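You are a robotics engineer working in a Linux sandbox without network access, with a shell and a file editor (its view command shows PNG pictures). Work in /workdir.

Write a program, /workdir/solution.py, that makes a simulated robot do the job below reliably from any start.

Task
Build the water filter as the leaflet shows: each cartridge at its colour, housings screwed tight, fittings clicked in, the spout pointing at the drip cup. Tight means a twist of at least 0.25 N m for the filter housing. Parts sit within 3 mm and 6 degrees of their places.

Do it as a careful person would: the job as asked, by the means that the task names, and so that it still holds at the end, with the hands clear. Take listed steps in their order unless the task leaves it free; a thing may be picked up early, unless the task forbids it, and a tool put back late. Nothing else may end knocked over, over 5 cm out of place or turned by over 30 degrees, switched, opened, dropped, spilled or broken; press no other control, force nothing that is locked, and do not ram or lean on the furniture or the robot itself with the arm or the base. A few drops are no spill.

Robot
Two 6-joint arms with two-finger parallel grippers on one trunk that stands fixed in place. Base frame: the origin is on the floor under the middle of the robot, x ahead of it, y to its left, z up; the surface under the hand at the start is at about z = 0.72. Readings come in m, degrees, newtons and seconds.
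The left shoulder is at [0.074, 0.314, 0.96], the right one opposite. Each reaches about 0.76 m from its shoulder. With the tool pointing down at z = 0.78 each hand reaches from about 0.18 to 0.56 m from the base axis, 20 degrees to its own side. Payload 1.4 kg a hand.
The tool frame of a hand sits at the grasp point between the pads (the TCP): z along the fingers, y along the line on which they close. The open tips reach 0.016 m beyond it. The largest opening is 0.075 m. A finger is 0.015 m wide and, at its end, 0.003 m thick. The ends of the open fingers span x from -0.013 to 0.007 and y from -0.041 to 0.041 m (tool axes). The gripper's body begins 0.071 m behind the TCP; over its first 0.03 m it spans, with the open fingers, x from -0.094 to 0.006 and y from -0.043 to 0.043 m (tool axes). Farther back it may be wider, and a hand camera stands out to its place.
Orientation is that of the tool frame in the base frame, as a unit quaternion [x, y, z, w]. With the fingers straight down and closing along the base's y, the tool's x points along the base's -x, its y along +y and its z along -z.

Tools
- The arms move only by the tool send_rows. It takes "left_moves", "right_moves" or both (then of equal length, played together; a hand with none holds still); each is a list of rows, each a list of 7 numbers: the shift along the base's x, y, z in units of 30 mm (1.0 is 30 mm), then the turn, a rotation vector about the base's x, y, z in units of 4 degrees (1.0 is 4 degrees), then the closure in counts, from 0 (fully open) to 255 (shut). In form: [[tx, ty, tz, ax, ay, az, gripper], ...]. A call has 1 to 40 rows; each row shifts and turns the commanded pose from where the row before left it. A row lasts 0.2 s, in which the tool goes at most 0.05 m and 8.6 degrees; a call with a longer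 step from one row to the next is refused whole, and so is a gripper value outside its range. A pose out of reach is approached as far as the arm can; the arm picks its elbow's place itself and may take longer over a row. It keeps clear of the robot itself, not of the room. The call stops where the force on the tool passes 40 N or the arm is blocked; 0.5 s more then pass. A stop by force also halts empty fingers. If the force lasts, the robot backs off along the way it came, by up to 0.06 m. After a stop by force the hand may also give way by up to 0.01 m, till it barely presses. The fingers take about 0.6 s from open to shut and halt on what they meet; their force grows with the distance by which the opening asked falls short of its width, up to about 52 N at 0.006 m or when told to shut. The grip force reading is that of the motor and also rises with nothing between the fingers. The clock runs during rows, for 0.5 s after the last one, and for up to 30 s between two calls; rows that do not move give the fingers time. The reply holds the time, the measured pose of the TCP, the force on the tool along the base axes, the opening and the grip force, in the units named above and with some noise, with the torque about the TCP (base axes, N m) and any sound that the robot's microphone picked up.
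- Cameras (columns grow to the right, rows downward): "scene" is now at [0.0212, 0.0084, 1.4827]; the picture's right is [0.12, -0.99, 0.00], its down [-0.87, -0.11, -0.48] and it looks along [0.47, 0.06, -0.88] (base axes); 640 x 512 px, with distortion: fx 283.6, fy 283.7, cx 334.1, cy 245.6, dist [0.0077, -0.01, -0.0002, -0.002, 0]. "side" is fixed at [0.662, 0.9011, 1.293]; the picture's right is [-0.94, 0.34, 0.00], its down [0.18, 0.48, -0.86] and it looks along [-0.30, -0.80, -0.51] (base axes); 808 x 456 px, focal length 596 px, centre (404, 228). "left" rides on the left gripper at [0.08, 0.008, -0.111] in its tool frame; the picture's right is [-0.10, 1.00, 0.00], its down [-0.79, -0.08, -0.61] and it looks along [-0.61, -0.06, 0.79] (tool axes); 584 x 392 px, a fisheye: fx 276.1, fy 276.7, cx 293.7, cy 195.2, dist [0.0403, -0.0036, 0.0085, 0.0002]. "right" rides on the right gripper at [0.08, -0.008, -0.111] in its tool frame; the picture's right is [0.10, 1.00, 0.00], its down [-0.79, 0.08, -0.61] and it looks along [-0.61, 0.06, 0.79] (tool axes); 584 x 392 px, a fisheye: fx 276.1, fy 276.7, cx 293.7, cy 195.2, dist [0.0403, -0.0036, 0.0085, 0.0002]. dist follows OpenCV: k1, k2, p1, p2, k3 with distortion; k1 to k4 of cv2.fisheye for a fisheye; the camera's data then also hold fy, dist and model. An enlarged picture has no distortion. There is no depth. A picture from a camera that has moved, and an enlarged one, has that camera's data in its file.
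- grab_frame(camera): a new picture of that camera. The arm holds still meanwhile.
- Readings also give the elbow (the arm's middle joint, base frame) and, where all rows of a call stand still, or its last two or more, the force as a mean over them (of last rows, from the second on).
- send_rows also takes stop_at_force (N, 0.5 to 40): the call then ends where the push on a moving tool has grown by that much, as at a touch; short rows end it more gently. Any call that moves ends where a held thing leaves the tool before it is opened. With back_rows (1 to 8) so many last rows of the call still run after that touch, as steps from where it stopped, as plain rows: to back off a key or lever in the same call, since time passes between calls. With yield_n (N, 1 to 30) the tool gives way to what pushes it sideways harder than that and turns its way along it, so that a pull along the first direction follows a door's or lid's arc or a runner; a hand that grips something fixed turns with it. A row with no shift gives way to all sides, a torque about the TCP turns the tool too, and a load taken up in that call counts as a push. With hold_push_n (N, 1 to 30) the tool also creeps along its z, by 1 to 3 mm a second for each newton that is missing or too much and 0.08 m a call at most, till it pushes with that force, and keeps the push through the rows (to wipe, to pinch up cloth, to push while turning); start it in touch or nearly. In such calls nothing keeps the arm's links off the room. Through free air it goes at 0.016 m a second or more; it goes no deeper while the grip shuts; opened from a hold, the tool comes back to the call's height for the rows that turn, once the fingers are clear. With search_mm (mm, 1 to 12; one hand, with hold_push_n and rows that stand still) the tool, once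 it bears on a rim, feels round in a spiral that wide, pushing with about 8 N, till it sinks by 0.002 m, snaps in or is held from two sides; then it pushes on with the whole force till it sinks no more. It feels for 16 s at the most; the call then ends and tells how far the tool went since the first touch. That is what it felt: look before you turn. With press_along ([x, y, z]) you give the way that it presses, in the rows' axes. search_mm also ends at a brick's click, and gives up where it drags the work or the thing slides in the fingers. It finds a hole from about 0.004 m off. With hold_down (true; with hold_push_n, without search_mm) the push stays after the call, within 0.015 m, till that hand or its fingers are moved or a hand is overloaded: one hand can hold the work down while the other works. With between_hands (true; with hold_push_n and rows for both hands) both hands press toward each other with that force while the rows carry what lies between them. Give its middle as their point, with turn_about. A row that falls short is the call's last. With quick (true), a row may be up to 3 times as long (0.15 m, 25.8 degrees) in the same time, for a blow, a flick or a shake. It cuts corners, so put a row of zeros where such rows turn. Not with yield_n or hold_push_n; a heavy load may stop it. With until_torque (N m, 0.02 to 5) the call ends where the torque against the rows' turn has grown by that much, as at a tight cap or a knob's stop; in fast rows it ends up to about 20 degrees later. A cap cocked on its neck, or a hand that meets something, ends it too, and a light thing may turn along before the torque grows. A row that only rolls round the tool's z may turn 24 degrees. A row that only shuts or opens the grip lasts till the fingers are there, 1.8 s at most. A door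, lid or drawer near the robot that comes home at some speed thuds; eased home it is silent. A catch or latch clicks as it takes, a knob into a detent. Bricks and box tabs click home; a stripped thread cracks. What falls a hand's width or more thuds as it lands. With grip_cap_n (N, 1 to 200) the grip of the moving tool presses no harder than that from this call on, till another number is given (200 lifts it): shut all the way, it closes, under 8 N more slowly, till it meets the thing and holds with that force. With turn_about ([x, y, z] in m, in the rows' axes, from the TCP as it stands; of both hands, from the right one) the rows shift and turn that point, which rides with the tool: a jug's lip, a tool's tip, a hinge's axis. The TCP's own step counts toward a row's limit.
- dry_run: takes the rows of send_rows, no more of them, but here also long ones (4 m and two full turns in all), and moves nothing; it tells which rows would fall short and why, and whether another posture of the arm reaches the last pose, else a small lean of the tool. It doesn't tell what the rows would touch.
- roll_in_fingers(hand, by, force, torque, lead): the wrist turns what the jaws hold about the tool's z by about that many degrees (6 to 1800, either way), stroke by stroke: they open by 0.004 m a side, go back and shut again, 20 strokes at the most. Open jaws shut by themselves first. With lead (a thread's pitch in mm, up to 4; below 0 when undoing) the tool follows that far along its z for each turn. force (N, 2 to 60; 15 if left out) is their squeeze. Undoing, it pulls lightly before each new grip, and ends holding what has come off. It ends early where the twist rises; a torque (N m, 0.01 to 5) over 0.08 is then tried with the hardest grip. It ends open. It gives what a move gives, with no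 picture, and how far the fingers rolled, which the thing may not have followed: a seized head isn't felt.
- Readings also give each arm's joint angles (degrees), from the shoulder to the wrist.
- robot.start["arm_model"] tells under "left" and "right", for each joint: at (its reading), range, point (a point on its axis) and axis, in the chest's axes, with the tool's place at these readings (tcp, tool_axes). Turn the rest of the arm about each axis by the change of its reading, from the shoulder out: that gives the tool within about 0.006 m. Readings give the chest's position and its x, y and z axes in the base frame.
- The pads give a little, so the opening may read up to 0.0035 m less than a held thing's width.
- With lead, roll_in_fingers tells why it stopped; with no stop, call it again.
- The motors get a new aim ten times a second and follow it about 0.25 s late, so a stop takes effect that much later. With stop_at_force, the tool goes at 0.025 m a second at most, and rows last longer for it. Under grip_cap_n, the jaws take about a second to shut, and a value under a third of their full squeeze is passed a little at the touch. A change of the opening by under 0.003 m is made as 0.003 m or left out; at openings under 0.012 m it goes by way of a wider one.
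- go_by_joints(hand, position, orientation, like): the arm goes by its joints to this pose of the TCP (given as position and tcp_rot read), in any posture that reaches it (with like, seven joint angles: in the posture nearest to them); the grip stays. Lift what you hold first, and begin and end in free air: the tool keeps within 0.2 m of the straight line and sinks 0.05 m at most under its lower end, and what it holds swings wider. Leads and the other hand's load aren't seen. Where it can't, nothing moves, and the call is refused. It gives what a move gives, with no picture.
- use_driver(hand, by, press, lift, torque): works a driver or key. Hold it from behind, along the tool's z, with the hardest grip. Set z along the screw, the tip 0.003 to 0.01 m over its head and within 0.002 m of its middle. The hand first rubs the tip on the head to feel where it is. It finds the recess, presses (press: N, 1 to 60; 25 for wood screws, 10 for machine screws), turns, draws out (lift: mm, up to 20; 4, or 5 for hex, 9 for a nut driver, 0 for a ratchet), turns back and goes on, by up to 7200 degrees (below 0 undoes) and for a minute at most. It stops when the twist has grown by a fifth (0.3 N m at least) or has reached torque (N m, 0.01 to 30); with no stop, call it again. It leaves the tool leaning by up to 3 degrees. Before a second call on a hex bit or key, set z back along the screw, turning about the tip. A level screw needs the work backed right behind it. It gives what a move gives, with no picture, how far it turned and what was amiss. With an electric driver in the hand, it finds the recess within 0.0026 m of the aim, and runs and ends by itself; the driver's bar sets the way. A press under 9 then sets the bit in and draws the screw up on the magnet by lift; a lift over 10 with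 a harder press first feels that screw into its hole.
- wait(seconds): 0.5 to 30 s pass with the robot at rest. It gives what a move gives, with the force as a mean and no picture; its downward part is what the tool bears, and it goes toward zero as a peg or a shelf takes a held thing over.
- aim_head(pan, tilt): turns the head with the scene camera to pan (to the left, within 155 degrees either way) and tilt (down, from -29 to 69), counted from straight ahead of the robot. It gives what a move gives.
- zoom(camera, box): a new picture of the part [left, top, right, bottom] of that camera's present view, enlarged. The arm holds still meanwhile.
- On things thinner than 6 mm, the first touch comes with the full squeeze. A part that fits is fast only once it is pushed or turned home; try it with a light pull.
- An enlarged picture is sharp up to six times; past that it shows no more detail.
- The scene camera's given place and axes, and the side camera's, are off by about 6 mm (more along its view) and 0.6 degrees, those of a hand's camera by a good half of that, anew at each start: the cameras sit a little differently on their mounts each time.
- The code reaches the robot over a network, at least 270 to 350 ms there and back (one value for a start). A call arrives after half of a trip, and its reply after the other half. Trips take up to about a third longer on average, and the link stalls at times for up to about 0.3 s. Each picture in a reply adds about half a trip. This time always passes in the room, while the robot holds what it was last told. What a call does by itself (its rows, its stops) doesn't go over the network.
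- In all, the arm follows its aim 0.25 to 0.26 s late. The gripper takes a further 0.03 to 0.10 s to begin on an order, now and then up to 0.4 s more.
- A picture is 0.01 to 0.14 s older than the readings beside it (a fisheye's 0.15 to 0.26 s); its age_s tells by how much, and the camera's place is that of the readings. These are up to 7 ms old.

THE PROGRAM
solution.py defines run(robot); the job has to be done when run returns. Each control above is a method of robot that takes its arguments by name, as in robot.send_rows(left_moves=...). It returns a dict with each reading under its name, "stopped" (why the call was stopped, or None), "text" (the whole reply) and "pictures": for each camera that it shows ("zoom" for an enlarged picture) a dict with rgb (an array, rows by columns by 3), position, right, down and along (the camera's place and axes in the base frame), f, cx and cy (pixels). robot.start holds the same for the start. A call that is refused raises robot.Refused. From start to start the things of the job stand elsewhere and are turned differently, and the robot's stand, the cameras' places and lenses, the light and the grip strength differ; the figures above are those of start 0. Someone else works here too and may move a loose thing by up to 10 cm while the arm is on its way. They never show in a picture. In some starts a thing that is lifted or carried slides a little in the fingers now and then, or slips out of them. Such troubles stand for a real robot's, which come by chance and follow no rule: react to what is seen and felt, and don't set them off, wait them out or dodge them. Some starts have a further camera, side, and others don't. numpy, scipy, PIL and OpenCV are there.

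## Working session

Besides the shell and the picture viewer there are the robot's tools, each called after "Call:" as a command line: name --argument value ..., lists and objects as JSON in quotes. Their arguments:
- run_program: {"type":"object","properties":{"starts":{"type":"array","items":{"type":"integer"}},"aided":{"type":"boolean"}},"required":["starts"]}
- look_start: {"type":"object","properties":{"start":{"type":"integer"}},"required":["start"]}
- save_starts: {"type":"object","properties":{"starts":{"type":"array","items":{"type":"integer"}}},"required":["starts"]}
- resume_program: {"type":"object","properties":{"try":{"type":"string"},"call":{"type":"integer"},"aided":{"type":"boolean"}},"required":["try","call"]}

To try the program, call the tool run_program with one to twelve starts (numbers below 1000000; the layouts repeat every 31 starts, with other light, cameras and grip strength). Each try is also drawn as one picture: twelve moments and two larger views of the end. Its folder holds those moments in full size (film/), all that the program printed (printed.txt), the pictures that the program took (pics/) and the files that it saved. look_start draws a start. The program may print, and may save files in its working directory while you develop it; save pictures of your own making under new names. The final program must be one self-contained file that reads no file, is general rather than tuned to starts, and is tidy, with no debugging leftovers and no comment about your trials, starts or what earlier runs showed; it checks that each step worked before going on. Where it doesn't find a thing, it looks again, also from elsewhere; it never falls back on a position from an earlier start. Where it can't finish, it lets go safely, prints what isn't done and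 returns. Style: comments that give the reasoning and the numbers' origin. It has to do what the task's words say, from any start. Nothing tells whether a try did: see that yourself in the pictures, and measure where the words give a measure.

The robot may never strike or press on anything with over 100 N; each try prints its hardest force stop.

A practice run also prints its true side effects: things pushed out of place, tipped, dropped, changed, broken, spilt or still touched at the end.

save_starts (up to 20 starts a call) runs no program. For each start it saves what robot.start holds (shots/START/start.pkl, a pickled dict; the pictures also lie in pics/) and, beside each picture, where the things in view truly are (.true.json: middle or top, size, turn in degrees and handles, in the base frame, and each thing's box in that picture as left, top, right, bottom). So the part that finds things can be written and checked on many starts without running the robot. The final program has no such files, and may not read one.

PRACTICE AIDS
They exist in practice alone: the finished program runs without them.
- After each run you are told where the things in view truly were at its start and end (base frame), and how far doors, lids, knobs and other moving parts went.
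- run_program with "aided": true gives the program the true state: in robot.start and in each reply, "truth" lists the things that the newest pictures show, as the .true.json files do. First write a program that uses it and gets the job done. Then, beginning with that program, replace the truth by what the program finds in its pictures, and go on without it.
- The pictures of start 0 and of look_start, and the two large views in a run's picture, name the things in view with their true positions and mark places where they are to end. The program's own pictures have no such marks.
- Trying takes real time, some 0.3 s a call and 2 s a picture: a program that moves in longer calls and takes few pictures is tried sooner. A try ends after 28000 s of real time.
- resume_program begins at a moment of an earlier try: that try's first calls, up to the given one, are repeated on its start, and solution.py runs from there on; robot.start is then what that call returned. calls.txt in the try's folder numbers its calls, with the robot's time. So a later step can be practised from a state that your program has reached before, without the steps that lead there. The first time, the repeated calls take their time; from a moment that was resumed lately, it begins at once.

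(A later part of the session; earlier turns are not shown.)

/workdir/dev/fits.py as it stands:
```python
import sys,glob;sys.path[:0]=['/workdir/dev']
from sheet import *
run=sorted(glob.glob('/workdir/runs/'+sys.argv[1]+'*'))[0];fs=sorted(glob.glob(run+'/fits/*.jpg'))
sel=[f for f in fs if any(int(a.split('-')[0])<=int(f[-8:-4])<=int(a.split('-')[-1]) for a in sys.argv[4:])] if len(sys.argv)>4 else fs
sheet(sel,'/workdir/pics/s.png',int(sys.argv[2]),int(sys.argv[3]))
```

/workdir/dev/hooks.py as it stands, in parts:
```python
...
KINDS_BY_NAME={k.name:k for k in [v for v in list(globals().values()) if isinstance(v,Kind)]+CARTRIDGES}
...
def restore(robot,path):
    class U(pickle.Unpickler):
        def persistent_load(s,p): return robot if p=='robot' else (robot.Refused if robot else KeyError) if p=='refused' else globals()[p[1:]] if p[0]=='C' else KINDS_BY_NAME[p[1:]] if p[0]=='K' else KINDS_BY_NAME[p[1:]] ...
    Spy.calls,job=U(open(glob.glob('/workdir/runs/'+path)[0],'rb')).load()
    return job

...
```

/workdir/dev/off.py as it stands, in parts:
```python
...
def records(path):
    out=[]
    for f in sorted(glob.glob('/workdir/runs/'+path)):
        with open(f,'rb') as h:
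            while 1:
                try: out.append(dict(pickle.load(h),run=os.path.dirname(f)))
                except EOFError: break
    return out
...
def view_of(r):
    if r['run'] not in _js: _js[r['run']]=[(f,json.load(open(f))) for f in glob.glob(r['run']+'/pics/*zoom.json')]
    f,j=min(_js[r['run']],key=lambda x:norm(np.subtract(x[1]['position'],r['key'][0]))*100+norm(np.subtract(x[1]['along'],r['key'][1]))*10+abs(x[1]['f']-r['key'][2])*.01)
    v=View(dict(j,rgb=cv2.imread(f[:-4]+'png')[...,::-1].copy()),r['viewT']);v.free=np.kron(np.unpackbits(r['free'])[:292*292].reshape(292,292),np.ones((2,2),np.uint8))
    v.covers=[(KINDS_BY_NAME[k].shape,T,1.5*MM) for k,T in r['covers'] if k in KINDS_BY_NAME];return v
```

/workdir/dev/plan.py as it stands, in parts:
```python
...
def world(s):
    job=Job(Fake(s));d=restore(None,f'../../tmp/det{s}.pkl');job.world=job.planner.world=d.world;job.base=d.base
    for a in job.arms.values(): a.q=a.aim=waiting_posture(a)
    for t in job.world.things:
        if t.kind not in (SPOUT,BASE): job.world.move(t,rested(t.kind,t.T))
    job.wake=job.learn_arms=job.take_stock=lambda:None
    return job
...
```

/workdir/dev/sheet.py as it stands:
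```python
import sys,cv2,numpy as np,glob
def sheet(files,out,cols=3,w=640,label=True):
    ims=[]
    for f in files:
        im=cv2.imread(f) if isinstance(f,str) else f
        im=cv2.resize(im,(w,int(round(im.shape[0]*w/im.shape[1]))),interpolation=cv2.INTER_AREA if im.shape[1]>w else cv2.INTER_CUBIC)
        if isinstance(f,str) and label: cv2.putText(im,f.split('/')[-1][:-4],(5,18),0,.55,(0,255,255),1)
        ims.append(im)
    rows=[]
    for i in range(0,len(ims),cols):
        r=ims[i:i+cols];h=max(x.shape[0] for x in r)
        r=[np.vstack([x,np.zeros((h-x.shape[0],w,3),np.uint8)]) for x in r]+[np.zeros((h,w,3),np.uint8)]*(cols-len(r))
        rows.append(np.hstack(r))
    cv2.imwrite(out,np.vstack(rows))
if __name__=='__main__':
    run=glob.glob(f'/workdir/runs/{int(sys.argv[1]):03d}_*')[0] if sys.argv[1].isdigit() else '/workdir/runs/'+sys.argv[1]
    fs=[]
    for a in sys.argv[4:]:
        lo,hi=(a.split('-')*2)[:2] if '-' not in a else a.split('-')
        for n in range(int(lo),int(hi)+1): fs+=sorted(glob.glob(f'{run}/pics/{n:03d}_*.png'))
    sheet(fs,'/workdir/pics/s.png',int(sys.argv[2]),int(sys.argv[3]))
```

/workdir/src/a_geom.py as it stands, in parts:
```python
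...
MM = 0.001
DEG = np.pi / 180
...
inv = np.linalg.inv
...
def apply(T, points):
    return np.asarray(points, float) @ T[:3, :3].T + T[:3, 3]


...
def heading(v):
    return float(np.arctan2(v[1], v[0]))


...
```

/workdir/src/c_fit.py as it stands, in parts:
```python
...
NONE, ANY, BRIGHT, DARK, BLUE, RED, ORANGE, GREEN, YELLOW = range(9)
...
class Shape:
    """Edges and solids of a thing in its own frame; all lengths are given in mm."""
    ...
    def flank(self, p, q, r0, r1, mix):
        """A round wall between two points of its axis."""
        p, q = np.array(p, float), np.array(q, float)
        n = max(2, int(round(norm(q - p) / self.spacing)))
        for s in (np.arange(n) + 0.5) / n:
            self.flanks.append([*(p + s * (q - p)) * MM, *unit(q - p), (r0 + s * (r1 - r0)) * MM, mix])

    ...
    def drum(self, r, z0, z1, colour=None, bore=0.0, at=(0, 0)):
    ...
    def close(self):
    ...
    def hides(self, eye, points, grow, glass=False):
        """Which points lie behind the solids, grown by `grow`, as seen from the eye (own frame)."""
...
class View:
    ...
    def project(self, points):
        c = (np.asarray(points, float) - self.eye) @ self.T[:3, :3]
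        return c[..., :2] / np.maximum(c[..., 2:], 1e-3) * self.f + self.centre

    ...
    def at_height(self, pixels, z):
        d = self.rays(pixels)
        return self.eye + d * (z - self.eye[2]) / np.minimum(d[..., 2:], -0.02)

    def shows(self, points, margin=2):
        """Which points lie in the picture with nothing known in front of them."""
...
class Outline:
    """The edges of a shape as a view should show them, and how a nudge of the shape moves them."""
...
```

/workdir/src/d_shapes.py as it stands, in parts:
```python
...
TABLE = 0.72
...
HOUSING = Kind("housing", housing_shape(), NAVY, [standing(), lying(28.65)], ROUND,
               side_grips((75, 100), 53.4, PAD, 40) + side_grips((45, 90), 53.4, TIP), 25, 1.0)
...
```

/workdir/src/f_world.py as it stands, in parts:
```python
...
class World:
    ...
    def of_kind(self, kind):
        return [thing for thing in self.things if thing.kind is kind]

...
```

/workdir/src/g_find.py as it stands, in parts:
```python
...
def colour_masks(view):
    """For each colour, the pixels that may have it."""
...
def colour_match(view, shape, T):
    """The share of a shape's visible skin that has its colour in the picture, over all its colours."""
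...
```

View /workdir/pics/s.png

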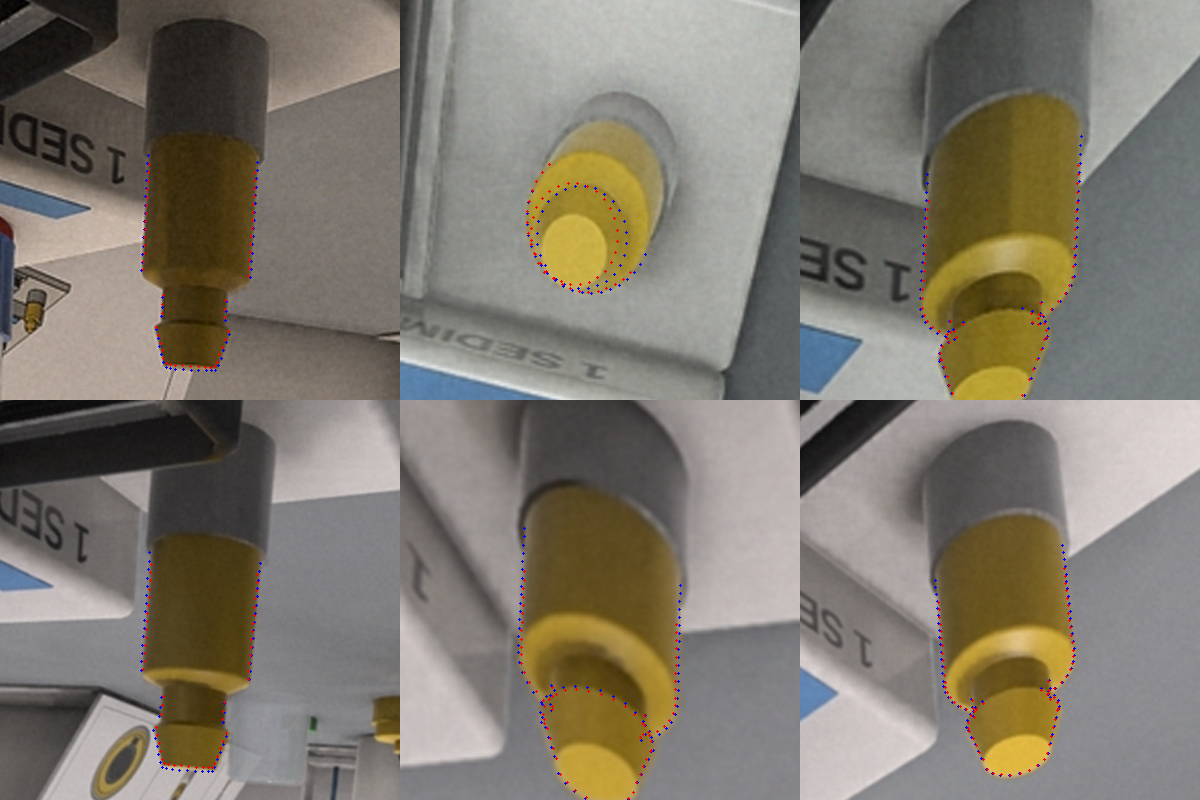

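```bash
cd /workdir && ./n 033_start0 2471 2500 'land'; echo; ./n 033_start13 175 190;./n 033_start13 291 305 land;  ./n 033_start13 1849 1858 land; ./n 033_start13 2092 2149 'land|base'; cat > /tmp/t3.py <<'E'
import sys;sys.path.insert(0,'/workdir/dev')
from off import *
for run in ('033_start0','033_start13'):
    for f in sorted(glob.glob('/workdir/runs/'+run+'/ck/*.pkl'))[3:]:
        j=restore(None,f[14:]);print(f[-8:-4],(j.base.T[:2,3]/MM).round(0),round(heading(j.base.T[:3,0])/DEG,1),end=' | ')
    print()
E
python3 /tmp/t3.py
```

```text
#2471 base 0.84 n 209 [0.2 -0.6 0.2 0 0 0]
#2471 seated housing 0.69 144 [1.1 -0.8 1.2] [-2.5 2.2] 0.05
#2471 CHECKPOINT install housing -88 cpu 119
#2471 stops housing 80 4.29 8 81
#2471 PLAN housing 0.56 left 71 0 False [0.33 0.42 0.75]
#2475 loose 0.11 n 190 [11.5 -15.7 -3.9 -0.1 -2 -1.9] 0.01
#2475 TROUBLE advance it is not where it was
#2479 stops housing 88 4.4 13 89
#2479 PLAN housing 0.58 left 38 18 False [0.42 0.28 0.75]
#2482 loose 0.63 n 145 [-1.2 1.1 0.9 -1.3 1.3 0.2] 0.53
#2488 grip 0.0 39.7 [-2.1 -1.6 0.1 -0.2 0.5 -0.1]
#2488 TROUBLE advance the fingers did not close on it
#2494 stops housing 77 4.73 9 78
#2494 PLAN housing 0.71 left 52 1 False [0.32 0.39 0.75]
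#2497 loose 0.58 n 190 [-0.2 -1.2 0.9 -0.3 0.3 0.4] 0.61

#175 base 0.97 n 135 [-0.2 0.5 -0.5 0 0.1 0.1]
#175 seated ceramic cartridge 0.9 131 [1.9 1 0.4] [-0.4 0] 0.0
#175 CHECKPOINT install carbon cartridge 0 cpu 65
#175 PLAN carbon cartridge 1.08 right 30 4 True [ 0.44 -0.02  0.76]
#179 loose 0.96 n 172 [-0.8 -0.4 -0.7 0.2 -0.2 0] 0.77
#180 land [1 -0.1 -3.8]
#183 TROUBLE advance something is in the fingers' way
#184 PLAN carbon cartridge 1.2 left 30 4 True [ 0.44 -0.02  0.76]
#188 loose 0.99 n 172 [1.1 0 0.5 0.1 -0.3 0] 0.75
#189 land [-0.1 0.6 -1.6]
#291 base 0.94 n 227 [0.4 -0.8 0 -0.1 -0.1 0]
#291 seated spacer disc 0.97 76 [0.7 1.1 -0.9] [-2.4 -0.1] -0.0
#291 CHECKPOINT install housing 88 cpu 72
#291 PLAN housing 2.4 left 32 34 True [ 0.46 -0.11  0.76]
#295 loose 0.33 n 101 [-1.9 4.5 -3.9 -0.9 1.6 0.6] 0.66
#295 TROUBLE advance it is not where it was
#299 stops housing 41 4.46 38 42
#299 PLAN housing 0.58 left 52 1 False [0.31 0.24 0.75]
#302 loose 0.54 n 157 [-0.1 0.1 1.4 -0.2 0.3 -0.8] 0.64
#305 grip 53.4 22.8 [-0.2 -1.3 -0.7 0.1 -0.1 -0.1]
#1849 base 0.82 n 328 [0.4 -0.5 0.8 0.1 0 -0.1]
#1849 seated housing 0.96 151 [0.8 0 1.1] [0.3 0.3] -0.0
#1849 CHECKPOINT install housing 0 cpu 104
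#1849 stops housing 54 4.19 3 55
#1849 PLAN housing 0.46 left 38 18 False [0.33 0.12 0.75]
#1853 loose 0.08 n 107 [17.1 -40.3 0.8 -0.2 -0.4 -25.1] 0.04
#1853 TROUBLE advance it is not where it was
#1857 stops housing 60 4.36 21 61
#1857 PLAN housing 0.62 left 57 17 False [0.49 0.18 0.75]
#2092 seated housing 0.77 139 [0.7 -1.4 2.6] [-1.8 2.7] 0.04
#2092 CHECKPOINT install drip cup -37 cpu 116
#2092 PLAN drip cup 1.26 left 42 1 True [ 0.37 -0.    0.73]
#2096 loose 0.84 n 190 [-0.4 0.8 -1.1 -0.1 -0.1 0.5] 0.69
#2103 grip 2.3 14.5 [-1.8 -0.8 1 -0.3 0.1 0]
#2105 held 0.91 n 147 [-2.2 0.7 0.1 0.6 0 -0.2]
#2108 held 0.73 n 147 [0.3 -0.3 -0.2 -0.1 0.3 -0.3]
#2111 held 0.78 n 147 [0.4 0 -0.1 0 -0.1 -0.2]
#2112 at [3.3 0.9 1.5] [-1 -0.4] [-0.1 0.7 -0.3]
#2113 held 0.70 n 145 [-0.1 -0.3 1 -1.3 0.5 0.3]
#2113 at [3.6 0.8 2.5] [-2.2 0.2] [-0.1 0.7 -0.3]
#2116 seated drip cup 0.75 187 [4.4 2.1 1.9] [-3.4 -0.1] 1.63
#2119 seated drip cup 0.78 184 [-1.8 -1.9 8.9] [-6.3 1.6] 0.19
#2121 seated drip cup 0.75 188 [-4.5 2 12.8] [0.6 4.8] 0.28
#2121 TROUBLE advance it does not sit as it should
#2121 PLAN drip cup 1.01 left 23 0 True [ 0.37 -0.    0.73]
#2125 loose 0.92 n 162 [-1.4 -9 -9.2 -3.4 -5.1 0.9] 0.5
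#2128 grip 2.3 26.5 [0 -0.1 0.1 -0.1 -0.1 0]
#2130 held 0.93 n 122 [0.3 0.1 -0.3 -3.6 -1 0]
#2132 held 0.88 n 120 [-0.1 -0.2 -0.1 -0.1 0.3 -0.1]
#2135 held 0.89 n 121 [0.1 -0.2 -0.1 0 0 0]
#2136 at [5.4 0.3 3.4] [-1.1 -0.3] [-0.8 0.8 0.5]
#2136 at [5.4 0.3 3.4] [-1.1 -0.3] [-0.8 0.8 0.5]
#2138 held 0.89 n 120 [-0.1 0.1 0.1 -0.1 0 0]
#2140 at [6.6 1.3 3.2] [-1.1 -0.4] [-3.5 3.9 1.9]
#2140 at [6.6 1.3 3.2] [-1.1 -0.4] [-3.5 3.9 1.9]
#2142 held 0.88 n 120 [0 -0.1 0 -0.2 0.1 0]
#2145 at [1.3 1.2 -0.4] [-0.1 -0.1] [-3.7 3.1 0.8]
#2146 held 0.83 n 105 [0.1 0 -0.1 0.1 0.1 -0.1]
#2146 at [1.4 1.3 -0.5] [0.1 -0.1] [-3.7 3.1 0.8]
#2149 seated drip cup 0.73 154 [0.2 0.8 0.8] [0.7 -0.4] 0.36
#2149 CHECKPOINT install drip grid -37 cpu 119
#2149 PLAN drip grid 1.57 left 0 1 True [ 0.37 -0.    0.74]
0076 [475.  85.] -93.9 | 0095 [475.  85.] -93.8 | 0138 [475.  84.] -93.8 | 0168 [476.  84.] -93.9 | 0190 [475.  84.] -94.2 | 0212 [475.  84.] -93.9 | 0233 [475.  85.] -94.0 | 0256 [475.  86.] -93.8 | 0277 [475.  85.] -93.9 | 0297 [475.  85.] -93.8 | 0337 [476.  85.] -94.1 | 2302 [466.  67.] -101.9 | 2332 [466.  67.] -102.0 | 2471 [467.  67.] -101.9 | 2539 [465.  67.] -102.1 | 3328 [474.  67.] -105.0 | 3443 [474.  67.] -105.0 | 3472 [474.  66.] -105.1 | 3606 [473.  66.] -105.1 | 
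0076 [414. -28.] -81.6 | 0095 [413. -28.] -81.7 | 0113 [415. -27.] -81.6 | 0152 [415. -28.] -81.6 | 0175 [414. -27.] -81.5 | 0205 [413. -29.] -81.7 | 0228 [413. -27.] -81.6 | 0251 [414. -28.] -81.6 | 0270 [414. -28.] -81.7 | 0291 [414. -28.] -81.6 | 0347 [414. -28.] -81.6 | 1849 [421. -32.] -82.2 | 1901 [420. -33.] -82.4 | 1989 [420. -31.] -82.2 | 2037 [421. -32.] -82.2 | 2092 [421. -32.] -82.2 | 2149 [420. -31.] -82.2 | 2170 [421. -32.] -82.3 | 2302 [421. -31.] -81.9 | 
```

```bash
cd /workdir && ./n 033_start0 2482 2539 'base' | head -40; python3 dev/fits.py 033_start0 4 330 2475 2482 2497 3477; cp pics/s.png /tmp/a.png; python3 dev/fits.py 033_start13 4 330 295 302 1853 179;  python3 -c "
import cv2,numpy as np
cv2.imwrite('/workdir/pics/s.png',np.vstack([cv2.imread('/tmp/a.png'),cv2.imread('/workdir/pics/s.png')]))"
```

```text
#2482 loose 0.63 n 145 [-1.2 1.1 0.9 -1.3 1.3 0.2] 0.53
#2483 land [-5.2 -3 -0.6]
#2484 land [-2.2 -1.6 -0.8]
#2485 land [-2.4 -1.9 0.2]
#2486 land [-3.7 -1.1 0.7]
#2488 grip 0.0 39.7 [-2.1 -1.6 0.1 -0.2 0.5 -0.1]
#2488 TROUBLE advance the fingers did not close on it
#2494 stops housing 77 4.73 9 78
#2494 PLAN housing 0.71 left 52 1 False [0.32 0.39 0.75]
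#2497 loose 0.58 n 190 [-0.2 -1.2 0.9 -0.3 0.3 0.4] 0.61
#2498 land [-1.5 -1.8 0.8]
#2501 grip 53.8 24.2 [-2.2 -0.1 -0.6 0 0.2 0.1]
#2503 held 0.70 n 159 [-1.8 1.4 0.1 -0.4 0.4 -0.9]
#2505 held 0.54 n 160 [0 0 0 0 0.1 0]
#2506 land [-0.1 0 0.1]
#2510 loose 0.57 n 190 [-0.3 -3.7 2 0.1 0.3 0.1] 0.8
#2510 PLAN housing 0.96 left 32 2 True [0.51 0.15 0.76]
#2513 loose 0.99 n 123 [-1.3 -0.1 2.5 0.3 1.3 0.1] 0.75
#2514 land [-0.6 -0.7 0.5]
#2516 grip 53.9 24.5 [-0.1 -0.5 -1 0 -0.1 0]
#2518 held 1.00 n 95 [-0.3 0.5 0.8 0.6 2.3 -0.3]
#2521 held 1.13 n 92 [0.2 -1.4 0 -0.8 0.2 -0.1]
#2521 under 1.00 n 80 [0.1 -0.9 0.8 0.7 0.2 -0.1]
#2522 land [0.8 -0.6 -0.9]
#2523 held 1.16 n 93 [0 -0.1 -0.1 -0.1 0.1 0]
#2523 under 0.98 n 49 [-0.3 -1 1 1.3 0.8 0.1]
#2524 at [0.2 -1.3 100.8] [0 0.2] [-4.7 0.1 -0.1]
#2525 held 0.96 n 95 [0 -0.4 0 -0.2 -0.1 0]
#2525 at [0.7 -1.3 100.8] [-0.2 0] [-4.7 0.1 -0.1]
#2527 held 0.84 n 107 [1.6 -1.7 -0.3 -1.2 -0.6 -0.2]
#2528 land [0.1 0.5 -1]
#2529 held 0.95 n 93 [0.9 0.2 0 0.1 -0.9 0.1]
#2530 at [-0.8 5 11.7] [-0.1 -1.3] [-0.1 0.1 3.2]
#2530 at [-0.8 5 11.7] [-0.1 -1.3] [-0.1 0.1 3.2]
#2532 held 0.92 n 95 [0 0 0.2 0.1 0.1 0]
#2533 land [-0.5 1 -0.9]
#2534 at [-0.9 2 6.6] [0.1 -0.4] [-0.3 -0.6 -1.6]
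#2535 held 0.99 n 104 [-0.2 -0.7 0.1 -0.3 0.1 0]
#2535 at [-0.1 2 6.7] [-0.2 -0.4] [-0.3 -0.6 -1.6]
#2539 seated housing 0.85 115 [1.5 2.6 6.9] [0.6 0] 0.0
```

View /workdir/pics/s.png

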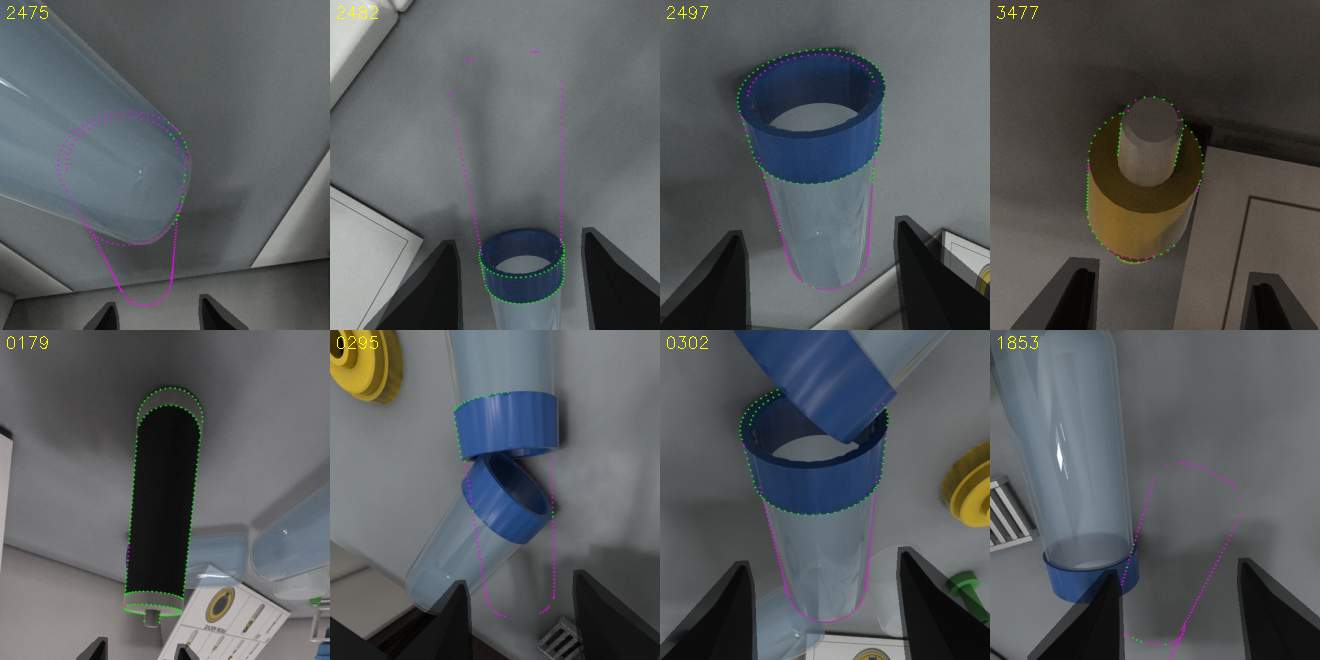

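```bash
cd /workdir && sed -n 1,357p src/c_fit.py
```

```text
from a_geom import *

# ----------------------------------------------------------------------------------------------
# Fitting a known shape to the edges in a picture
# ----------------------------------------------------------------------------------------------
# Edges are looked for in log RGB, where a step is the same under any light or colour cast. Each
# edge of a shape names the mix of channels that is higher on its inner side; ANY takes both signs.
NONE, ANY, BRIGHT, DARK, BLUE, RED, ORANGE, GREEN, YELLOW = range(9)
MIXES = np.array([[0, 0, 0], [1 / 3, 1 / 3, 1 / 3], [1 / 3, 1 / 3, 1 / 3], [-1 / 3, -1 / 3, -1 / 3],
                  [-1, 0, 1], [1, -1, 0], [1, 0, -1], [-.5, 1, -.5], [.5, .5, -1]], np.float32)
HALF_STEP = 0.15    # a step of this height counts half as much as a perfect one
WHITE, BLACK, NAVY, GLASS, CLAY, RUBBER, LEAF, BRASS, BARS, METAL = range(10)   # colours of surfaces


class Shape:
    """Edges and solids of a thing in its own frame; all lengths are given in mm."""

    def __init__(self, spacing=3.0, pitch=12.0, stretch=(0, 0)):
        self.spacing, self.pitch = spacing, pitch   # between edge points, and between skin points
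        self.stretch = np.array([*stretch, 0])
        self.rows = []      # point, tangent, inner side, two face normals, mix as outline / as crease
        self.flanks = []    # rings on round walls: their outline depends on the viewpoint
        self.boxes = []
        self.drums = []
        self.skin = []      # point, normal and colour of places on the solids
        self.clarity = 1.0  # the share of its edges that a good picture shows
        self.twins = []     # displacements at which most of its edges meet others of them

    def edge(self, points, tangent, inner, face1, face2, outline, crease):
        columns = [np.broadcast_to(np.asarray(a, float), points.shape)
                   for a in (points * MM, tangent, inner, face1, face2)]
        self.rows.append(np.hstack(columns + [np.tile([outline, crease], (len(points), 1))]))

    def line(self, p, q, face1, face2, outline, crease=NONE, inner=None):
        p, q = np.array(p, float), np.array(q, float)
        n = max(2, int(round(norm(q - p) / self.spacing)))
        points = p + (np.arange(n)[:, None] + 0.5) / n * (q - p)
        inner = -(np.array(face1) + face2) if inner is None else inner
        self.edge(points, unit(q - p), inner, face1, face2, outline, crease)

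    def patch(self, x0, x1, y0, y1, z, mix):
        """A coloured rectangle on a level face."""
        for p, q, inner in (((x0, y0), (x1, y0), Y), ((x0, y1), (x1, y1), -Y),
                            ((x0, y0), (x0, y1), X), ((x1, y0), (x1, y1), -X)):
            self.line((*p, z), (*q, z), Z, Z, NONE, mix, inner)

    def rim(self, r, z, face1, face2, outline, crease, inner, at=(0, 0)):
        """A circle between two faces; their normals and the inner side are (radial, axial) pairs.
        With a stretch, its quarters are pulled apart into a rectangle with round corners."""
        n = 4 * max(2, int(round(np.pi / 2 * r / self.spacing)))
        a = (np.arange(n) + 0.5) * 2 * np.pi / n
        radial = np.stack([np.cos(a), np.sin(a), 0 * a], 1)
        centres = np.sign(radial) * self.stretch
        for out in (X, Y, -X, -Y):
            side = np.abs(np.cross(Z, out)) * self.stretch
            count = int(round(2 * norm(side) / self.spacing))
            radial = np.vstack([radial, np.tile(out, (count, 1))])
            centres = np.vstack([centres, out * self.stretch + np.outer(np.linspace(-1, 1, count), side)])
        face1, face2, inner = (v[0] * radial + v[1] * Z for v in (face1, face2, inner))
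        self.edge([*at, z] + centres + r * radial, np.cross(Z, radial), inner, face1, face2, outline, crease)

    def top_rim(self, r, z, wall, outline, crease, at=(0, 0)):
        """The rim of a top face, outer (wall 1) or inner (wall -1); the mixes are those of the top."""
        self.rim(r, z, (0, 1), (wall, 0), outline, crease, (-wall, 0), at)

    def band(self, r, z, mix, toward):
        """A change of colour round a wall; the mix lies above (toward 1) or below (-1) it."""
        self.rim(r, z, (1, 0), (1, 0), NONE, mix, (0, toward))

    def flank(self, p, q, r0, r1, mix):
        """A round wall between two points of its axis."""
        p, q = np.array(p, float), np.array(q, float)
        n = max(2, int(round(norm(q - p) / self.spacing)))
        for s in (np.arange(n) + 0.5) / n:
            self.flanks.append([*(p + s * (q - p)) * MM, *unit(q - p), (r0 + s * (r1 - r0)) * MM, mix])

    def lathe(self, mix, *profile):
        """The outline of a turned profile of (r, z) points that has the material on its left."""
        points = np.array(profile, float)
        normals = unit(np.diff(points, axis=0))[:, ::-1] * [1, -1]
        for (r, z), before, after in zip(points[1:], normals, normals[1:]):
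            if before[0] * after[1] > before[1] * after[0]:
                self.rim(r, z, before, after, mix, NONE, -(before + after))
        for (r0, z0), (r1, z1), normal in zip(points, points[1:], normals):
            if normal[0] > 0.9 and z1 - z0 > 2 and not self.stretch.any():
                self.flank((0, 0, z0), (0, 0, z1), r0, r1, mix)
            elif normal[0] > 0.9 and z1 - z0 > 2:
                for a in np.arange(15, 360, 30) * DEG:
                    before, out, after = (rot(Z * (a + k * 15 * DEG)) @ X for k in (-1, 0, 1))
                    foot = np.sign(out) * self.stretch + r0 * out
                    self.line(foot + Z * z0, foot + Z * z1, before, after, mix)

    def outline_box(self, x, y, z0, z1, mix, corner=0.0):
        """The outline of an upright box with half widths x and y, leaving out its round corners."""
        for s in (1, -1):
            for z, cap in ((z0, -Z), (z1, Z)):
                self.line((corner - x, s * y, z), (x - corner, s * y, z), cap, s * Y, mix)
                self.line((s * x, corner - y, z), (s * x, y - corner, z), cap, s * X, mix)
            for t in (1, -1):
                u, v = s * (x - 0.3 * corner), t * (y - 0.3 * corner)
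                self.line((u, v, z0), (u, v, z1), s * X, t * Y, mix)

    def box(self, low, high, colour=None):
        low, high = np.array(low, float), np.array(high, float)
        self.boxes.append((low * MM, high * MM))
        if colour is not None:
            for axis in range(3):
                for end, sign in ((low, -1), (high, 1)):
                    ticks = [[end[k]] if k == axis else self.ticks(low[k], high[k]) for k in range(3)]
                    self.paint(np.stack(np.meshgrid(*ticks), -1).reshape(-1, 3), sign * np.eye(3)[axis], colour)

    def drum(self, r, z0, z1, colour=None, bore=0.0, at=(0, 0)):
        self.drums.append((*np.multiply([*at, bore, r, z0, z1], MM), colour != GLASS))
        if colour is not None:
            circles = [(r, z, 1, 0) for z in self.ticks(z0, z1)]
            circles += [(s, z, 0, up) for s in self.ticks(bore, r) for z, up in ((z0, -1), (z1, 1))]
            for s, z, out, up in circles:
                a = np.linspace(0, 2 * np.pi, max(3, int(6.3 * s / self.pitch)), endpoint=False)
                radial = np.stack([np.cos(a), np.sin(a), 0 * a], 1)
                self.paint([*at, z] + s * radial, out * radial + up * Z, colour)

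    def ticks(self, low, high):
        n = max(1, int(round((high - low) / self.pitch)))
        return low + (np.arange(n) + 0.5) / n * (high - low)

    def paint(self, points, normals, colour):
        self.skin.append(np.column_stack([points * MM, np.broadcast_to(normals, points.shape),
                                          np.full(len(points), colour)]))

    def close(self):
        self.rows = np.vstack(self.rows + [np.zeros((0, 17))])
        self.flanks = np.array(self.flanks).reshape(-1, 8)
        self.skin = np.vstack(self.skin + [np.zeros((0, 7))])
        ends = [end for box in self.boxes for end in box]
        ends += [(x + s * r, y + s * r, z) for x, y, _, r, z0, z1, _ in self.drums for s, z in ((-1, z0), (1, z1))]
        self.corners = np.stack(np.meshgrid(*zip(np.min(ends, 0), np.max(ends, 0))), -1).reshape(-1, 3)
        self.centre = self.corners.mean(0)
        return self

    def distance(self, points):
        """Distance of points (own frame) from the solids; negative inside them."""
        beyond = [np.maximum(low - points, points - high) for low, high in self.boxes]
        for x, y, bore, r, z0, z1, _ in self.drums:
            s, z = np.hypot(points[:, 0] - x, points[:, 1] - y), points[:, 2]
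            beyond.append(np.stack([np.maximum(s - r, bore - s) if bore else s - r, np.maximum(z0 - z, z - z1)], 1))
        return np.min([np.sqrt((np.maximum(b, 0) ** 2).sum(1)) + np.minimum(b.max(1), 0) for b in beyond], 0)

    def hides(self, eye, points, grow, glass=False):
        """Which points lie behind the solids, grown by `grow`, as seen from the eye (own frame)."""
        d = points - eye
        d = np.where(np.abs(d) < 1e-9, 1e-9, d)
        hidden = np.zeros(len(points), bool)
        for low, high in self.boxes:
            t0, t1 = (low - grow - eye) / d, (high + grow - eye) / d
            enter, leave = np.minimum(t0, t1).max(1), np.maximum(t0, t1).min(1)
            hidden |= (enter < leave) & (enter < 1) & (leave > 0)
        a = d[:, 0] ** 2 + d[:, 1] ** 2
        for x, y, bore, r, z0, z1, opaque in self.drums:
            if not (opaque or glass):
                continue
            hollow = bore > r / 2       # a thin wall counts as the surface along its middle
            ox, oy = eye[0] - x, eye[1] - y
            b = ox * d[:, 0] + oy * d[:, 1]
            square = b * b - a * (ox * ox + oy * oy - ((r + bore) / 2 if hollow else r + grow) ** 2)
            root = np.sqrt(np.maximum(square, 0))
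            t0, t1 = (-b - root) / a, (-b + root) / a
            s0, s1 = (z0 - grow - eye[2]) / d[:, 2], (z1 + grow - eye[2]) / d[:, 2]
            s0, s1 = np.maximum(np.minimum(s0, s1), 0), np.minimum(np.maximum(s0, s1), 1)
            if hollow:
                hidden |= (square > 0) & (((t0 > s0) & (t0 < s1)) | ((t1 > s0) & (t1 < s1)))
            else:
                hidden |= (square > 0) & (np.maximum(t0, s0) < np.minimum(t1, s1))
        return hidden

    def seen_from(self, eye):
        """Points, tangents, inner sides and mixes of the edges, and which of them face the eye."""
        rows = self.rows
        toward = unit(eye - rows[:, :3])
        facing = [(toward * rows[:, k:k + 3]).sum(1) for k in (9, 12)]
        both = (facing[0] > 0.12) & (facing[1] > 0.12)
        one = facing[0] * facing[1] < 0
        mix = np.where(both, rows[:, 16], np.where(one, rows[:, 15], NONE))
        parts = [(rows[:, :3], rows[:, 3:6], rows[:, 6:9], mix)]
        if len(self.flanks):
            centre, axis, r, mix = np.split(self.flanks, [3, 6, 7], axis=1)
            across = eye - centre
            across -= axis * (across * axis).sum(1, keepdims=True)
            cosine = np.minimum(r / np.linalg.norm(across, axis=1, keepdims=True), 1)
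            across = unit(across)
            for side in (1, -1):
                out = across * cosine + side * np.cross(axis, across) * np.sqrt(1 - cosine ** 2)
                parts.append((centre + r * out, axis, -out, mix[:, 0]))
        points, tangents, inner, mix = (np.concatenate(c) for c in zip(*parts))
        end_on = np.abs((unit(points - eye) * tangents).sum(1)) > 0.95
        shown = (mix != NONE) & ~end_on & ~self.hides(eye, points, -0.5 * MM, glass=True)
        return points, tangents, inner, mix.astype(int), shown


class View:
    """An undistorted picture and the pose (right, down, along) of its camera."""

    def __init__(self, picture, T):
        self.rgb = picture["rgb"]
        self.f = picture["f"]
        self.centre = np.array([picture["cx"], picture["cy"]]) - 0.5
        self.size = np.array(self.rgb.shape[1::-1])
        self.T = T
        self.covers = []    # (shape, pose, margin) of what may stand in front of other things
        self.free = np.ones(self.rgb.shape[:2], np.uint8)       # zero where the fingers are
        self.log = np.log(self.rgb.astype(np.float32) + 12)     # the offset tames noise in the dark
        self.slopes, self.masks = {}, {}

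    @property
    def eye(self):
        return self.T[:3, 3]

    def project(self, points):
        c = (np.asarray(points, float) - self.eye) @ self.T[:3, :3]
        return c[..., :2] / np.maximum(c[..., 2:], 1e-3) * self.f + self.centre

    def rays(self, pixels):
        xy = (np.asarray(pixels, float) - self.centre) / self.f
        return np.concatenate([xy, np.ones_like(xy[..., :1])], -1) @ self.T[:3, :3].T

    def at_height(self, pixels, z):
        d = self.rays(pixels)
        return self.eye + d * (z - self.eye[2]) / np.minimum(d[..., 2:], -0.02)

    def shows(self, points, margin=2):
        """Which points lie in the picture with nothing known in front of them."""
        u = self.project(points)
        shown = np.all((u > margin) & (u < self.size - 1 - margin), axis=1)
        shown[shown] = self.free[tuple(np.clip(u[shown], 0, self.size - 1)[:, ::-1].astype(int).T)] > 0
        for shape, T, grow in self.covers:
            back = inv(T)
            shown[shown] = ~shape.hides(apply(back, self.eye), apply(back, points[shown]), grow)
        return shown

    def slope(self, level):
        """Gradients at a level of the image pyramid, scaled to read as the height of a step."""
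        if level not in self.slopes:
            image = self.log
            for _ in range(level):
                image = cv2.pyrDown(image)
            image = cv2.GaussianBlur(image, (0, 0), 0.8)
            self.slopes[level] = [cv2.Sobel(image, -1, i, 1 - i, scale=0.4) for i in (1, 0)]
        return self.slopes[level]


class Outline:
    """The edges of a shape as a view should show them, and how a nudge of the shape moves them."""

    def __init__(self, view, shape, T, most=400):
        points, tangents, inner, mix, shown = shape.seen_from(apply(inv(T), view.eye))
        points = apply(T, points)
        self.possible = int(shown.sum())
        shown[shown] = view.shows(points[shown])
        self.index = np.flatnonzero(shown)
        self.count = len(self.index)
        if self.count > most:
            self.index = self.index[np.linspace(0, self.count - 1, most).astype(int)]
        points, self.mix = points[self.index], mix[self.index]
        self.view = view
        self.pixels = view.project(points)
        R = view.T[:3, :3]
        depth = (points - view.eye) @ R[:, 2]
        xy = (self.pixels - view.centre) / view.f
        move = (R.T[None, :2] - xy[:, :, None] * R[:, 2]) * (view.f / depth)[:, None, None]
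        along, inward = (np.einsum("nij,nj->ni", move, v[self.index] @ T[:3, :3].T)
                         for v in (tangents, inner))
        normal = unit(along)[:, ::-1] * [1, -1]
        self.normal = normal * np.where((normal * inward).sum(1) < 0, -1, 1)[:, None]
        # The shapes are good to about 0.2 mm, which is more than a pixel in a close view.
        self.grain = max(1.0, 0.2 * MM * view.f / np.median(depth)) if self.count else 1.0
        self.motion = np.concatenate([move, np.cross((points - T[:3, 3])[:, None], move)], 2)

    def steps(self, pixels, level):
        """Height of the expected step at the given places (one row of them for each edge point)."""
        grid = (pixels / 2 ** level).astype(np.float32)
        mixes = MIXES[self.mix]
        step = sum(np.einsum("nkc,nc->nk", cv2.remap(g, grid, None, cv2.INTER_LINEAR),
                             mixes * self.normal[:, i:i + 1].astype(np.float32))
                   for i, g in enumerate(self.view.slope(level)))
        return np.where((self.mix == ANY)[:, None], np.abs(step), np.maximum(step, 0))

    def match(self, reach):
        """Distance to the best edge across each edge point, and how clear that edge is."""
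        level = int(np.clip(np.log2(reach / 4), 0, 3))
        offsets = np.linspace(-reach - 2 ** level, reach + 2 ** level, 25)
        step = self.steps(self.pixels[:, None] + offsets[:, None] * self.normal[:, None], level)
        peak = (step[:, 1:-1] >= step[:, :-2]) & (step[:, 1:-1] > step[:, 2:])
        clear = step[:, 1:-1] / (step[:, 1:-1] + HALF_STEP) * peak
        k = np.argmax(clear * np.exp(-(offsets[1:-1] / reach) ** 2), axis=1)
        n = np.arange(len(k))
        left, top, right = step[n, k], step[n, k + 1], step[n, k + 2]
        between = np.clip(0.5 * (left - right) / np.minimum(left - 2 * top + right, -1e-6), -1, 1)
        return offsets[k + 1] + between * (offsets[1] - offsets[0]), clear[n, k]


class Fit:
    """A fitted pose T with its covariance; `support` is the share of edges found where it puts them."""

    def __init__(self, T, cov, support=0.0, count=0, share=0.0):
        self.T, self.cov, self.support, self.count, self.share = T, cov, support, count, share


def search(view, shape, T, cov):
    """Coarse stage of a fit: random nudges drawn ever closer round the best ones so far."""
    draw = np.random.default_rng(0)
    prior, information = T, inv(cov)
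    for _ in range(7):
        outline = Outline(view, shape, T, most=120)
        if outline.count < 8:
            break
        width = np.sqrt(np.einsum("nia,ab,nib->", outline.motion, cov, outline.motion) / len(outline.mix))
        if width < 1.5:
            break
        nudges = draw.standard_normal((500, 6)) @ np.linalg.cholesky(cov).T
        nudges[0] = 0
        pixels = outline.pixels[:, None] + (outline.motion @ nudges.T).transpose(0, 2, 1)
        step = outline.steps(pixels, int(np.clip(np.log2(width / 3), 0, 3)))
        total = nudges + difference(T, prior)
        score = (step / (step + 2 * HALF_STEP)).mean(0) - 0.002 * ((total @ information) * total).sum(1)
        best = nudges[np.argsort(-score)[:12]]
        T = nudged(T, best[:3].mean(0))
        cov = 0.2 * cov + 0.8 * np.cov(best.T)
    return T


def fit(view, shape, prior, cov):
    """The pose near the prior (uncertain by cov) at which the shape's edges meet those of the picture."""
    found = refine(view, shape, search(view, shape, prior, cov), prior, cov)
    return max([found] + [refine(view, shape, found.T @ twin, prior, cov) for twin in shape.twins],
               key=lambda f: f.support)


def refine(view, shape, T, prior, cov):
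    """Fine stage of a fit: robust least squares on the distances to the nearest edges."""
    information = inv(cov)
    for reach in (6, 4, 3, 2, 2):
        outline = Outline(view, shape, T)
        if outline.count < 8:
            return Fit(prior, cov)
        reach *= outline.grain
        gap, clear = outline.match(reach)
        J = np.einsum("ni,nia->na", outline.normal, outline.motion)
        away = difference(T, prior)
        d = np.zeros(6)
        for _ in range(4):
            # Neighbouring points err together, so all of them count as about 60 readings to 0.5 px.
            weight = clear / (1 + ((gap - J @ d) / (0.35 * reach)) ** 2) * min(1, 60 / len(gap))
            weight /= (0.5 * outline.grain) ** 2
            total = (J.T * weight) @ J + information
            d = np.linalg.solve(total, (J.T * weight) @ gap - information @ away)
        T = nudged(T, d)
    found = (np.abs(gap - J @ d) < 1.2 * outline.grain) & (clear > 0.25)
    return Fit(T, inv(total), float(found.mean()) / shape.clarity, outline.count, outline.count / outline.possible)
```

```bash
cd /workdir && cat > /tmp/t2.py <<'E'
import sys;sys.path.insert(0,'/workdir/dev')
from off import *
s=Shape(3);s.flank((0,0,26),(0,0,108),26.7,26.7,BLUE);s.drum(1,0,1);s.close()
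for run in ('033_start0','033_start13'):
  j=restore(None,run+'/ck/0076.pkl')
  print([((t.centre/MM).round(0),round(heading(t.T[:3,2])/DEG)) for t in j.world.of_kind(HOUSING)])
  for r in records(run+'/fits.pkl'):
    if r['kind']=='housing' and r['call'] in (301,306,342,2497,2503,2510,302,307,1860,2513):
        v=view_of(r);T=r['T']
        o=Outline(v,s,T)
        if o.count<10: continue
        depth=np.median((apply(T,[[0,0,.065]])-v.eye)@v.T[:3,2]);k=v.f*MM/depth
        offs=np.arange(-1.5,4.1,.5)
        g=(o.pixels[:,None]+offs[:,None]*k*o.normal[:,None]).astype(np.float32)
        L=cv2.remap(cv2.GaussianBlur(v.log,(0,0),.7),g,None,cv2.INTER_LINEAR);L=L-L[:,:1]
        print(r['call'],r['who'],'up %.1f sup %.2f'%(T[2,2],r['sup']),'cm %.2f'%colour_match(v,HOUSING.shape,T))
        print('  b-r',(np.median(L[...,2]-L[...,0],0)*100).round().astype(int),' lum',(np.median(L.mean(2),0)*100).round().astype(int))
E
python3 /tmp/t2.py
```

```text
[(array([344., 366., 784.]), -75), (array([453., 349., 784.]), -102), (array([654., 416., 749.]), -4)]
301 see_loose up 1.0 sup 0.91 cm 0.47
  b-r [ 0  0  1  3  6  8 10 10 12 13 16 18]  lum [  0   0   0  -5  -5  -7  -9 -11 -13 -14 -14 -16]
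306 see_held up 1.0 sup 0.99 cm 0.86
  b-r [ 0  1  2  5  8 10 12 13 15 17 19 21]  lum [  0   0  -1  -4  -4  -5  -7  -8  -8  -7 -12 -14]
342 screw up 1.0 sup 0.92 cm 0.64
  b-r [ 0  1  2  4  7  9 10 12 13 15 17 18]  lum [  0   0  -2  -5 -10 -11 -14 -18 -24 -25 -25 -27]
2497 see_loose up -0.0 sup 0.58 cm 0.61
  b-r [ 0  0  1  2  4  5  7  8 10 12 13 14]  lum [ 0  0  0 -3 -6 -2  0  0  9  9 11  7]
2503 see_held up -0.0 sup 0.70 cm 0.60
  b-r [ 0  0  0  3  4  4  4  4  6  8  9 10]  lum [  0   0   0  -5 -12  -9  -7  -8  -6  -2   0   1]
2510 see_loose up -0.0 sup 0.57 cm 0.80
  b-r [ 0  0  1  1  3  5  6  8 10 12 12 12]  lum [ 0 -1  0  6 14 18 18 17 16 19 20 23]
2513 see_loose up -0.0 sup 0.99 cm 0.75
  b-r [ 0  0  2  4  7  9  9 11 13 14 15 16]  lum [ 0  0 -1  3 10  9  6  4  5  7  5  5]
[(array([532., 347., 749.]), 151), (array([396., 342., 749.]), 34), (array([307., 284., 749.]), -147)]
302 see_loose up -0.0 sup 0.54 cm 0.64
  b-r [ 0  0  0  2  3  4  6  7  9 11 12 13]  lum [ 0  0 -2 -3  0  3  2 -1 -3 -2 -2 -3]
307 see_held up -0.0 sup 0.60 cm 0.86
  b-r [ 0  0 -1 -2 -3 -3  1  1 -1  0  0  0]  lum [  0   0  -2 -13 -20 -20 -18 -15 -12  -8  -5  -6]
1860 see_loose up -0.0 sup 0.63 cm 0.69
  b-r [ 0  0  1  3  5  6  6  6  8 10 11 12]  lum [ 0 -1  0 17 32 31 30 28 27 33 34 34]
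```

```bash
cd /workdir && cat > /tmp/t2.py <<'E'
import sys;sys.path.insert(0,'/workdir/dev')
from off import *
def shares(view,shape,T):
    skin, eye = shape.skin, apply(inv(T), view.eye)
    skin = skin[((eye - skin[:, :3]) * skin[:, 3:6]).sum(1) > 0]
    skin = skin[~shape.hides(eye, skin[:, :3], -MM, glass=True)]
    points = apply(T, skin[:, :3]);shown = view.shows(points)
    u, v = view.project(points[shown]).round().astype(int).T
    colours = skin[shown, 6]
    return [(int(c),int((colours==c).sum()),round(float(mask[v, u][colours == c].mean()),2),np.median(view.log[v,u][colours==c],0)-ref) for c, mask in colour_masks(view).items() if np.any(colours == c)]
for run in ('033_start0','033_start13'):
  for r in records(run+'/fits.pkl'):
    if r['who']=='see_loose' and (r['kind'] in('housing','drip cup')):
        view=view_of(r)
        pixels = np.mgrid[4:view.size[0]:8, 4:view.size[1]:8].reshape(2, -1).T
        x, y, _ = view.at_height(pixels, TABLE).T
        on_table = (x > 0.2) & (x < 0.6) & (y > -0.45) & (y < 0.6) & (view.free[pixels[:, 1], pixels[:, 0]] > 0)
        ref=np.median(view.log[tuple(pixels[on_table | (on_table.sum() < 200), ::-1].T)], 0)
        print(r['call'],r['kind'][:4],'up %.0f sup %.2f'%(r['T'][2,2],r['sup']),on_table.sum(),'ref',ref[1].round(1),(ref-ref[1])[::2],*['%d:%d %.2f (l%.2f br%.2f)'%(c,n,s,m.mean(),m[2]-m[0]) for c,n,s,m in shares(view,KINDS_BY_NAME[r['kind']].shape,r['T'])])
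E
python3 /tmp/t2.py; grep "find housing" runs/033_start13/notes.txt | awk '$5>0.5' | grep '^#76' | cut -c22-90 | head -20
```

```text
301 hous up 1 sup 0.91 2745 ref 4.8 [-0.13  0.05] 2:20 0.65 (l-0.52 br0.48) 3:51 0.29 (l0.06 br-0.00)
2306 hous up 1 sup 0.94 3021 ref 4.9 [-0.11  0.04] 2:20 0.65 (l-0.47 br0.50) 3:49 0.67 (l-0.01 br0.09)
2475 hous up 0 sup 0.11 1633 ref 4.7 [-0.09  0.04] 2:54 0.00 (l0.03 br0.06) 3:41 0.02 (l-0.13 br-0.11)
2482 hous up 0 sup 0.63 4291 ref 4.8 [-0.05  0.  ] 2:46 0.89 (l-0.66 br0.56) 3:53 0.17 (l-0.04 br0.02)
2497 hous up -0 sup 0.58 3146 ref 4.7 [-0.06  0.08] 2:57 0.89 (l-0.49 br0.70) 3:40 0.33 (l0.10 br0.03)
2510 hous up -0 sup 0.57 4620 ref 4.7 [-0.07  0.02] 2:57 0.95 (l-0.54 br0.74) 3:40 0.65 (l0.08 br0.09)
2513 hous up -0 sup 0.99 4836 ref 4.9 [-0.08  0.04] 2:48 0.85 (l-0.29 br0.57) 3:47 0.64 (l-0.01 br0.04)
3332 drip up 1 sup 0.91 5153 ref 4.2 [-0.03 -0.02] 1:63 0.32 (l-0.38 br0.01)
3341 drip up 1 sup 0.93 5172 ref 4.3 [-0.04 -0.01] 1:62 0.39 (l-0.40 br-0.02)
3369 drip up 1 sup 0.90 5073 ref 4.1 [ 0.09 -0.05] 1:57 0.46 (l-0.32 br-0.01)
3382 drip up 1 sup 0.78 4699 ref 4.3 [-0.01  0.01] 1:60 0.57 (l-0.59 br0.01)
3424 drip up 1 sup 0.84 4648 ref 4.5 [-0.03  0.01] 1:58 0.72 (l-0.78 br-0.01)
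3427 drip up 1 sup 0.88 5139 ref 4.6 [-0.05  0.  ] 1:60 0.75 (l-0.85 br-0.03)
295 hous up 0 sup 0.33 4244 ref 4.9 [-0.05  0.05] 2:13 0.92 (l-0.28 br0.74) 3:40 0.40 (l-0.29 br0.12)
302 hous up -0 sup 0.54 4621 ref 4.7 [-0.05  0.07] 2:50 0.92 (l-0.46 br0.68) 3:40 0.35 (l0.07 br0.03)
315 hous up -0 sup 0.73 4586 ref 4.4 [-0.06  0.1 ] 2:45 0.62 (l-0.26 br0.36) 3:45 0.20 (l0.39 br-0.09)
319 hous up -0 sup 0.89 4450 ref 4.9 [-0.09  0.09] 2:46 0.83 (l-0.41 br0.58) 3:47 0.00 (l-0.05 br-0.07)
1853 hous up -0 sup 0.08 3985 ref 4.7 [-0.04  0.02] 2:24 0.00 (l0.05 br-0.04) 3:57 0.07 (l-0.15 br-0.02)
1860 hous up -0 sup 0.63 3597 ref 4.7 [-0.05  0.02] 2:45 0.69 (l-0.40 br0.42) 3:51 0.69 (l-0.01 br0.07)
1872 hous up -0 sup 0.61 4473 ref 4.7 [-0.07  0.03] 2:45 0.73 (l-0.12 br0.61) 3:51 0.35 (l0.03 br0.05)
1875 hous up -0 sup 0.86 3934 ref 4.9 [-0.04  0.03] 2:33 1.00 (l-0.43 br0.74) 3:43 0.91 (l-0.11 br0.11)
1993 hous up -0 sup 0.82 2480 ref 4.8 [-0.05  0.03] 2:46 0.80 (l-0.62 br0.48) 3:53 0.55 (l-0.08 br0.05)
2006 hous up -0 sup 0.81 4829 ref 4.9 [-0.04  0.02] 2:49 0.67 (l-0.59 br0.41) 3:51 0.94 (l-0.02 br0.14)
2009 hous up -0 sup 0.84 4789 ref 4.9 [-0.03  0.04] 2:51 0.84 (l-0.33 br0.59) 3:39 0.92 (l-0.10 br0.11)
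2096 drip up 1 sup 0.84 2771 ref 4.4 [ 0.01 -0.01] 1:64 0.69 (l-0.70 br0.07)
2125 drip up 1 sup 0.92 5256 ref 4.4 [-0.11 -0.04] 1:62 0.50 (l-0.48 br-0.10)
 0.86 [0.53 0.35 0.75] [-0.88  0.47 -0.04]
 0.85 [0.53 0.35 0.75] [-0.88  0.48 -0.05]
 0.84 [0.53 0.35 0.75] [-0.88  0.48 -0.05]
 0.77 [0.4  0.34 0.75] [ 0.83  0.56 -0.01]
 0.63 [0.31 0.28 0.75] [-0.84 -0.54  0.03]
 0.87 [0.53 0.35 0.75] [-0.88  0.48 -0.05]
 0.86 [0.53 0.35 0.75] [-0.88  0.47 -0.04]
 0.84 [0.53 0.35 0.75] [-0.88  0.48 -0.05]
 0.86 [0.53 0.35 0.75] [-0.88  0.48 -0.05]
```

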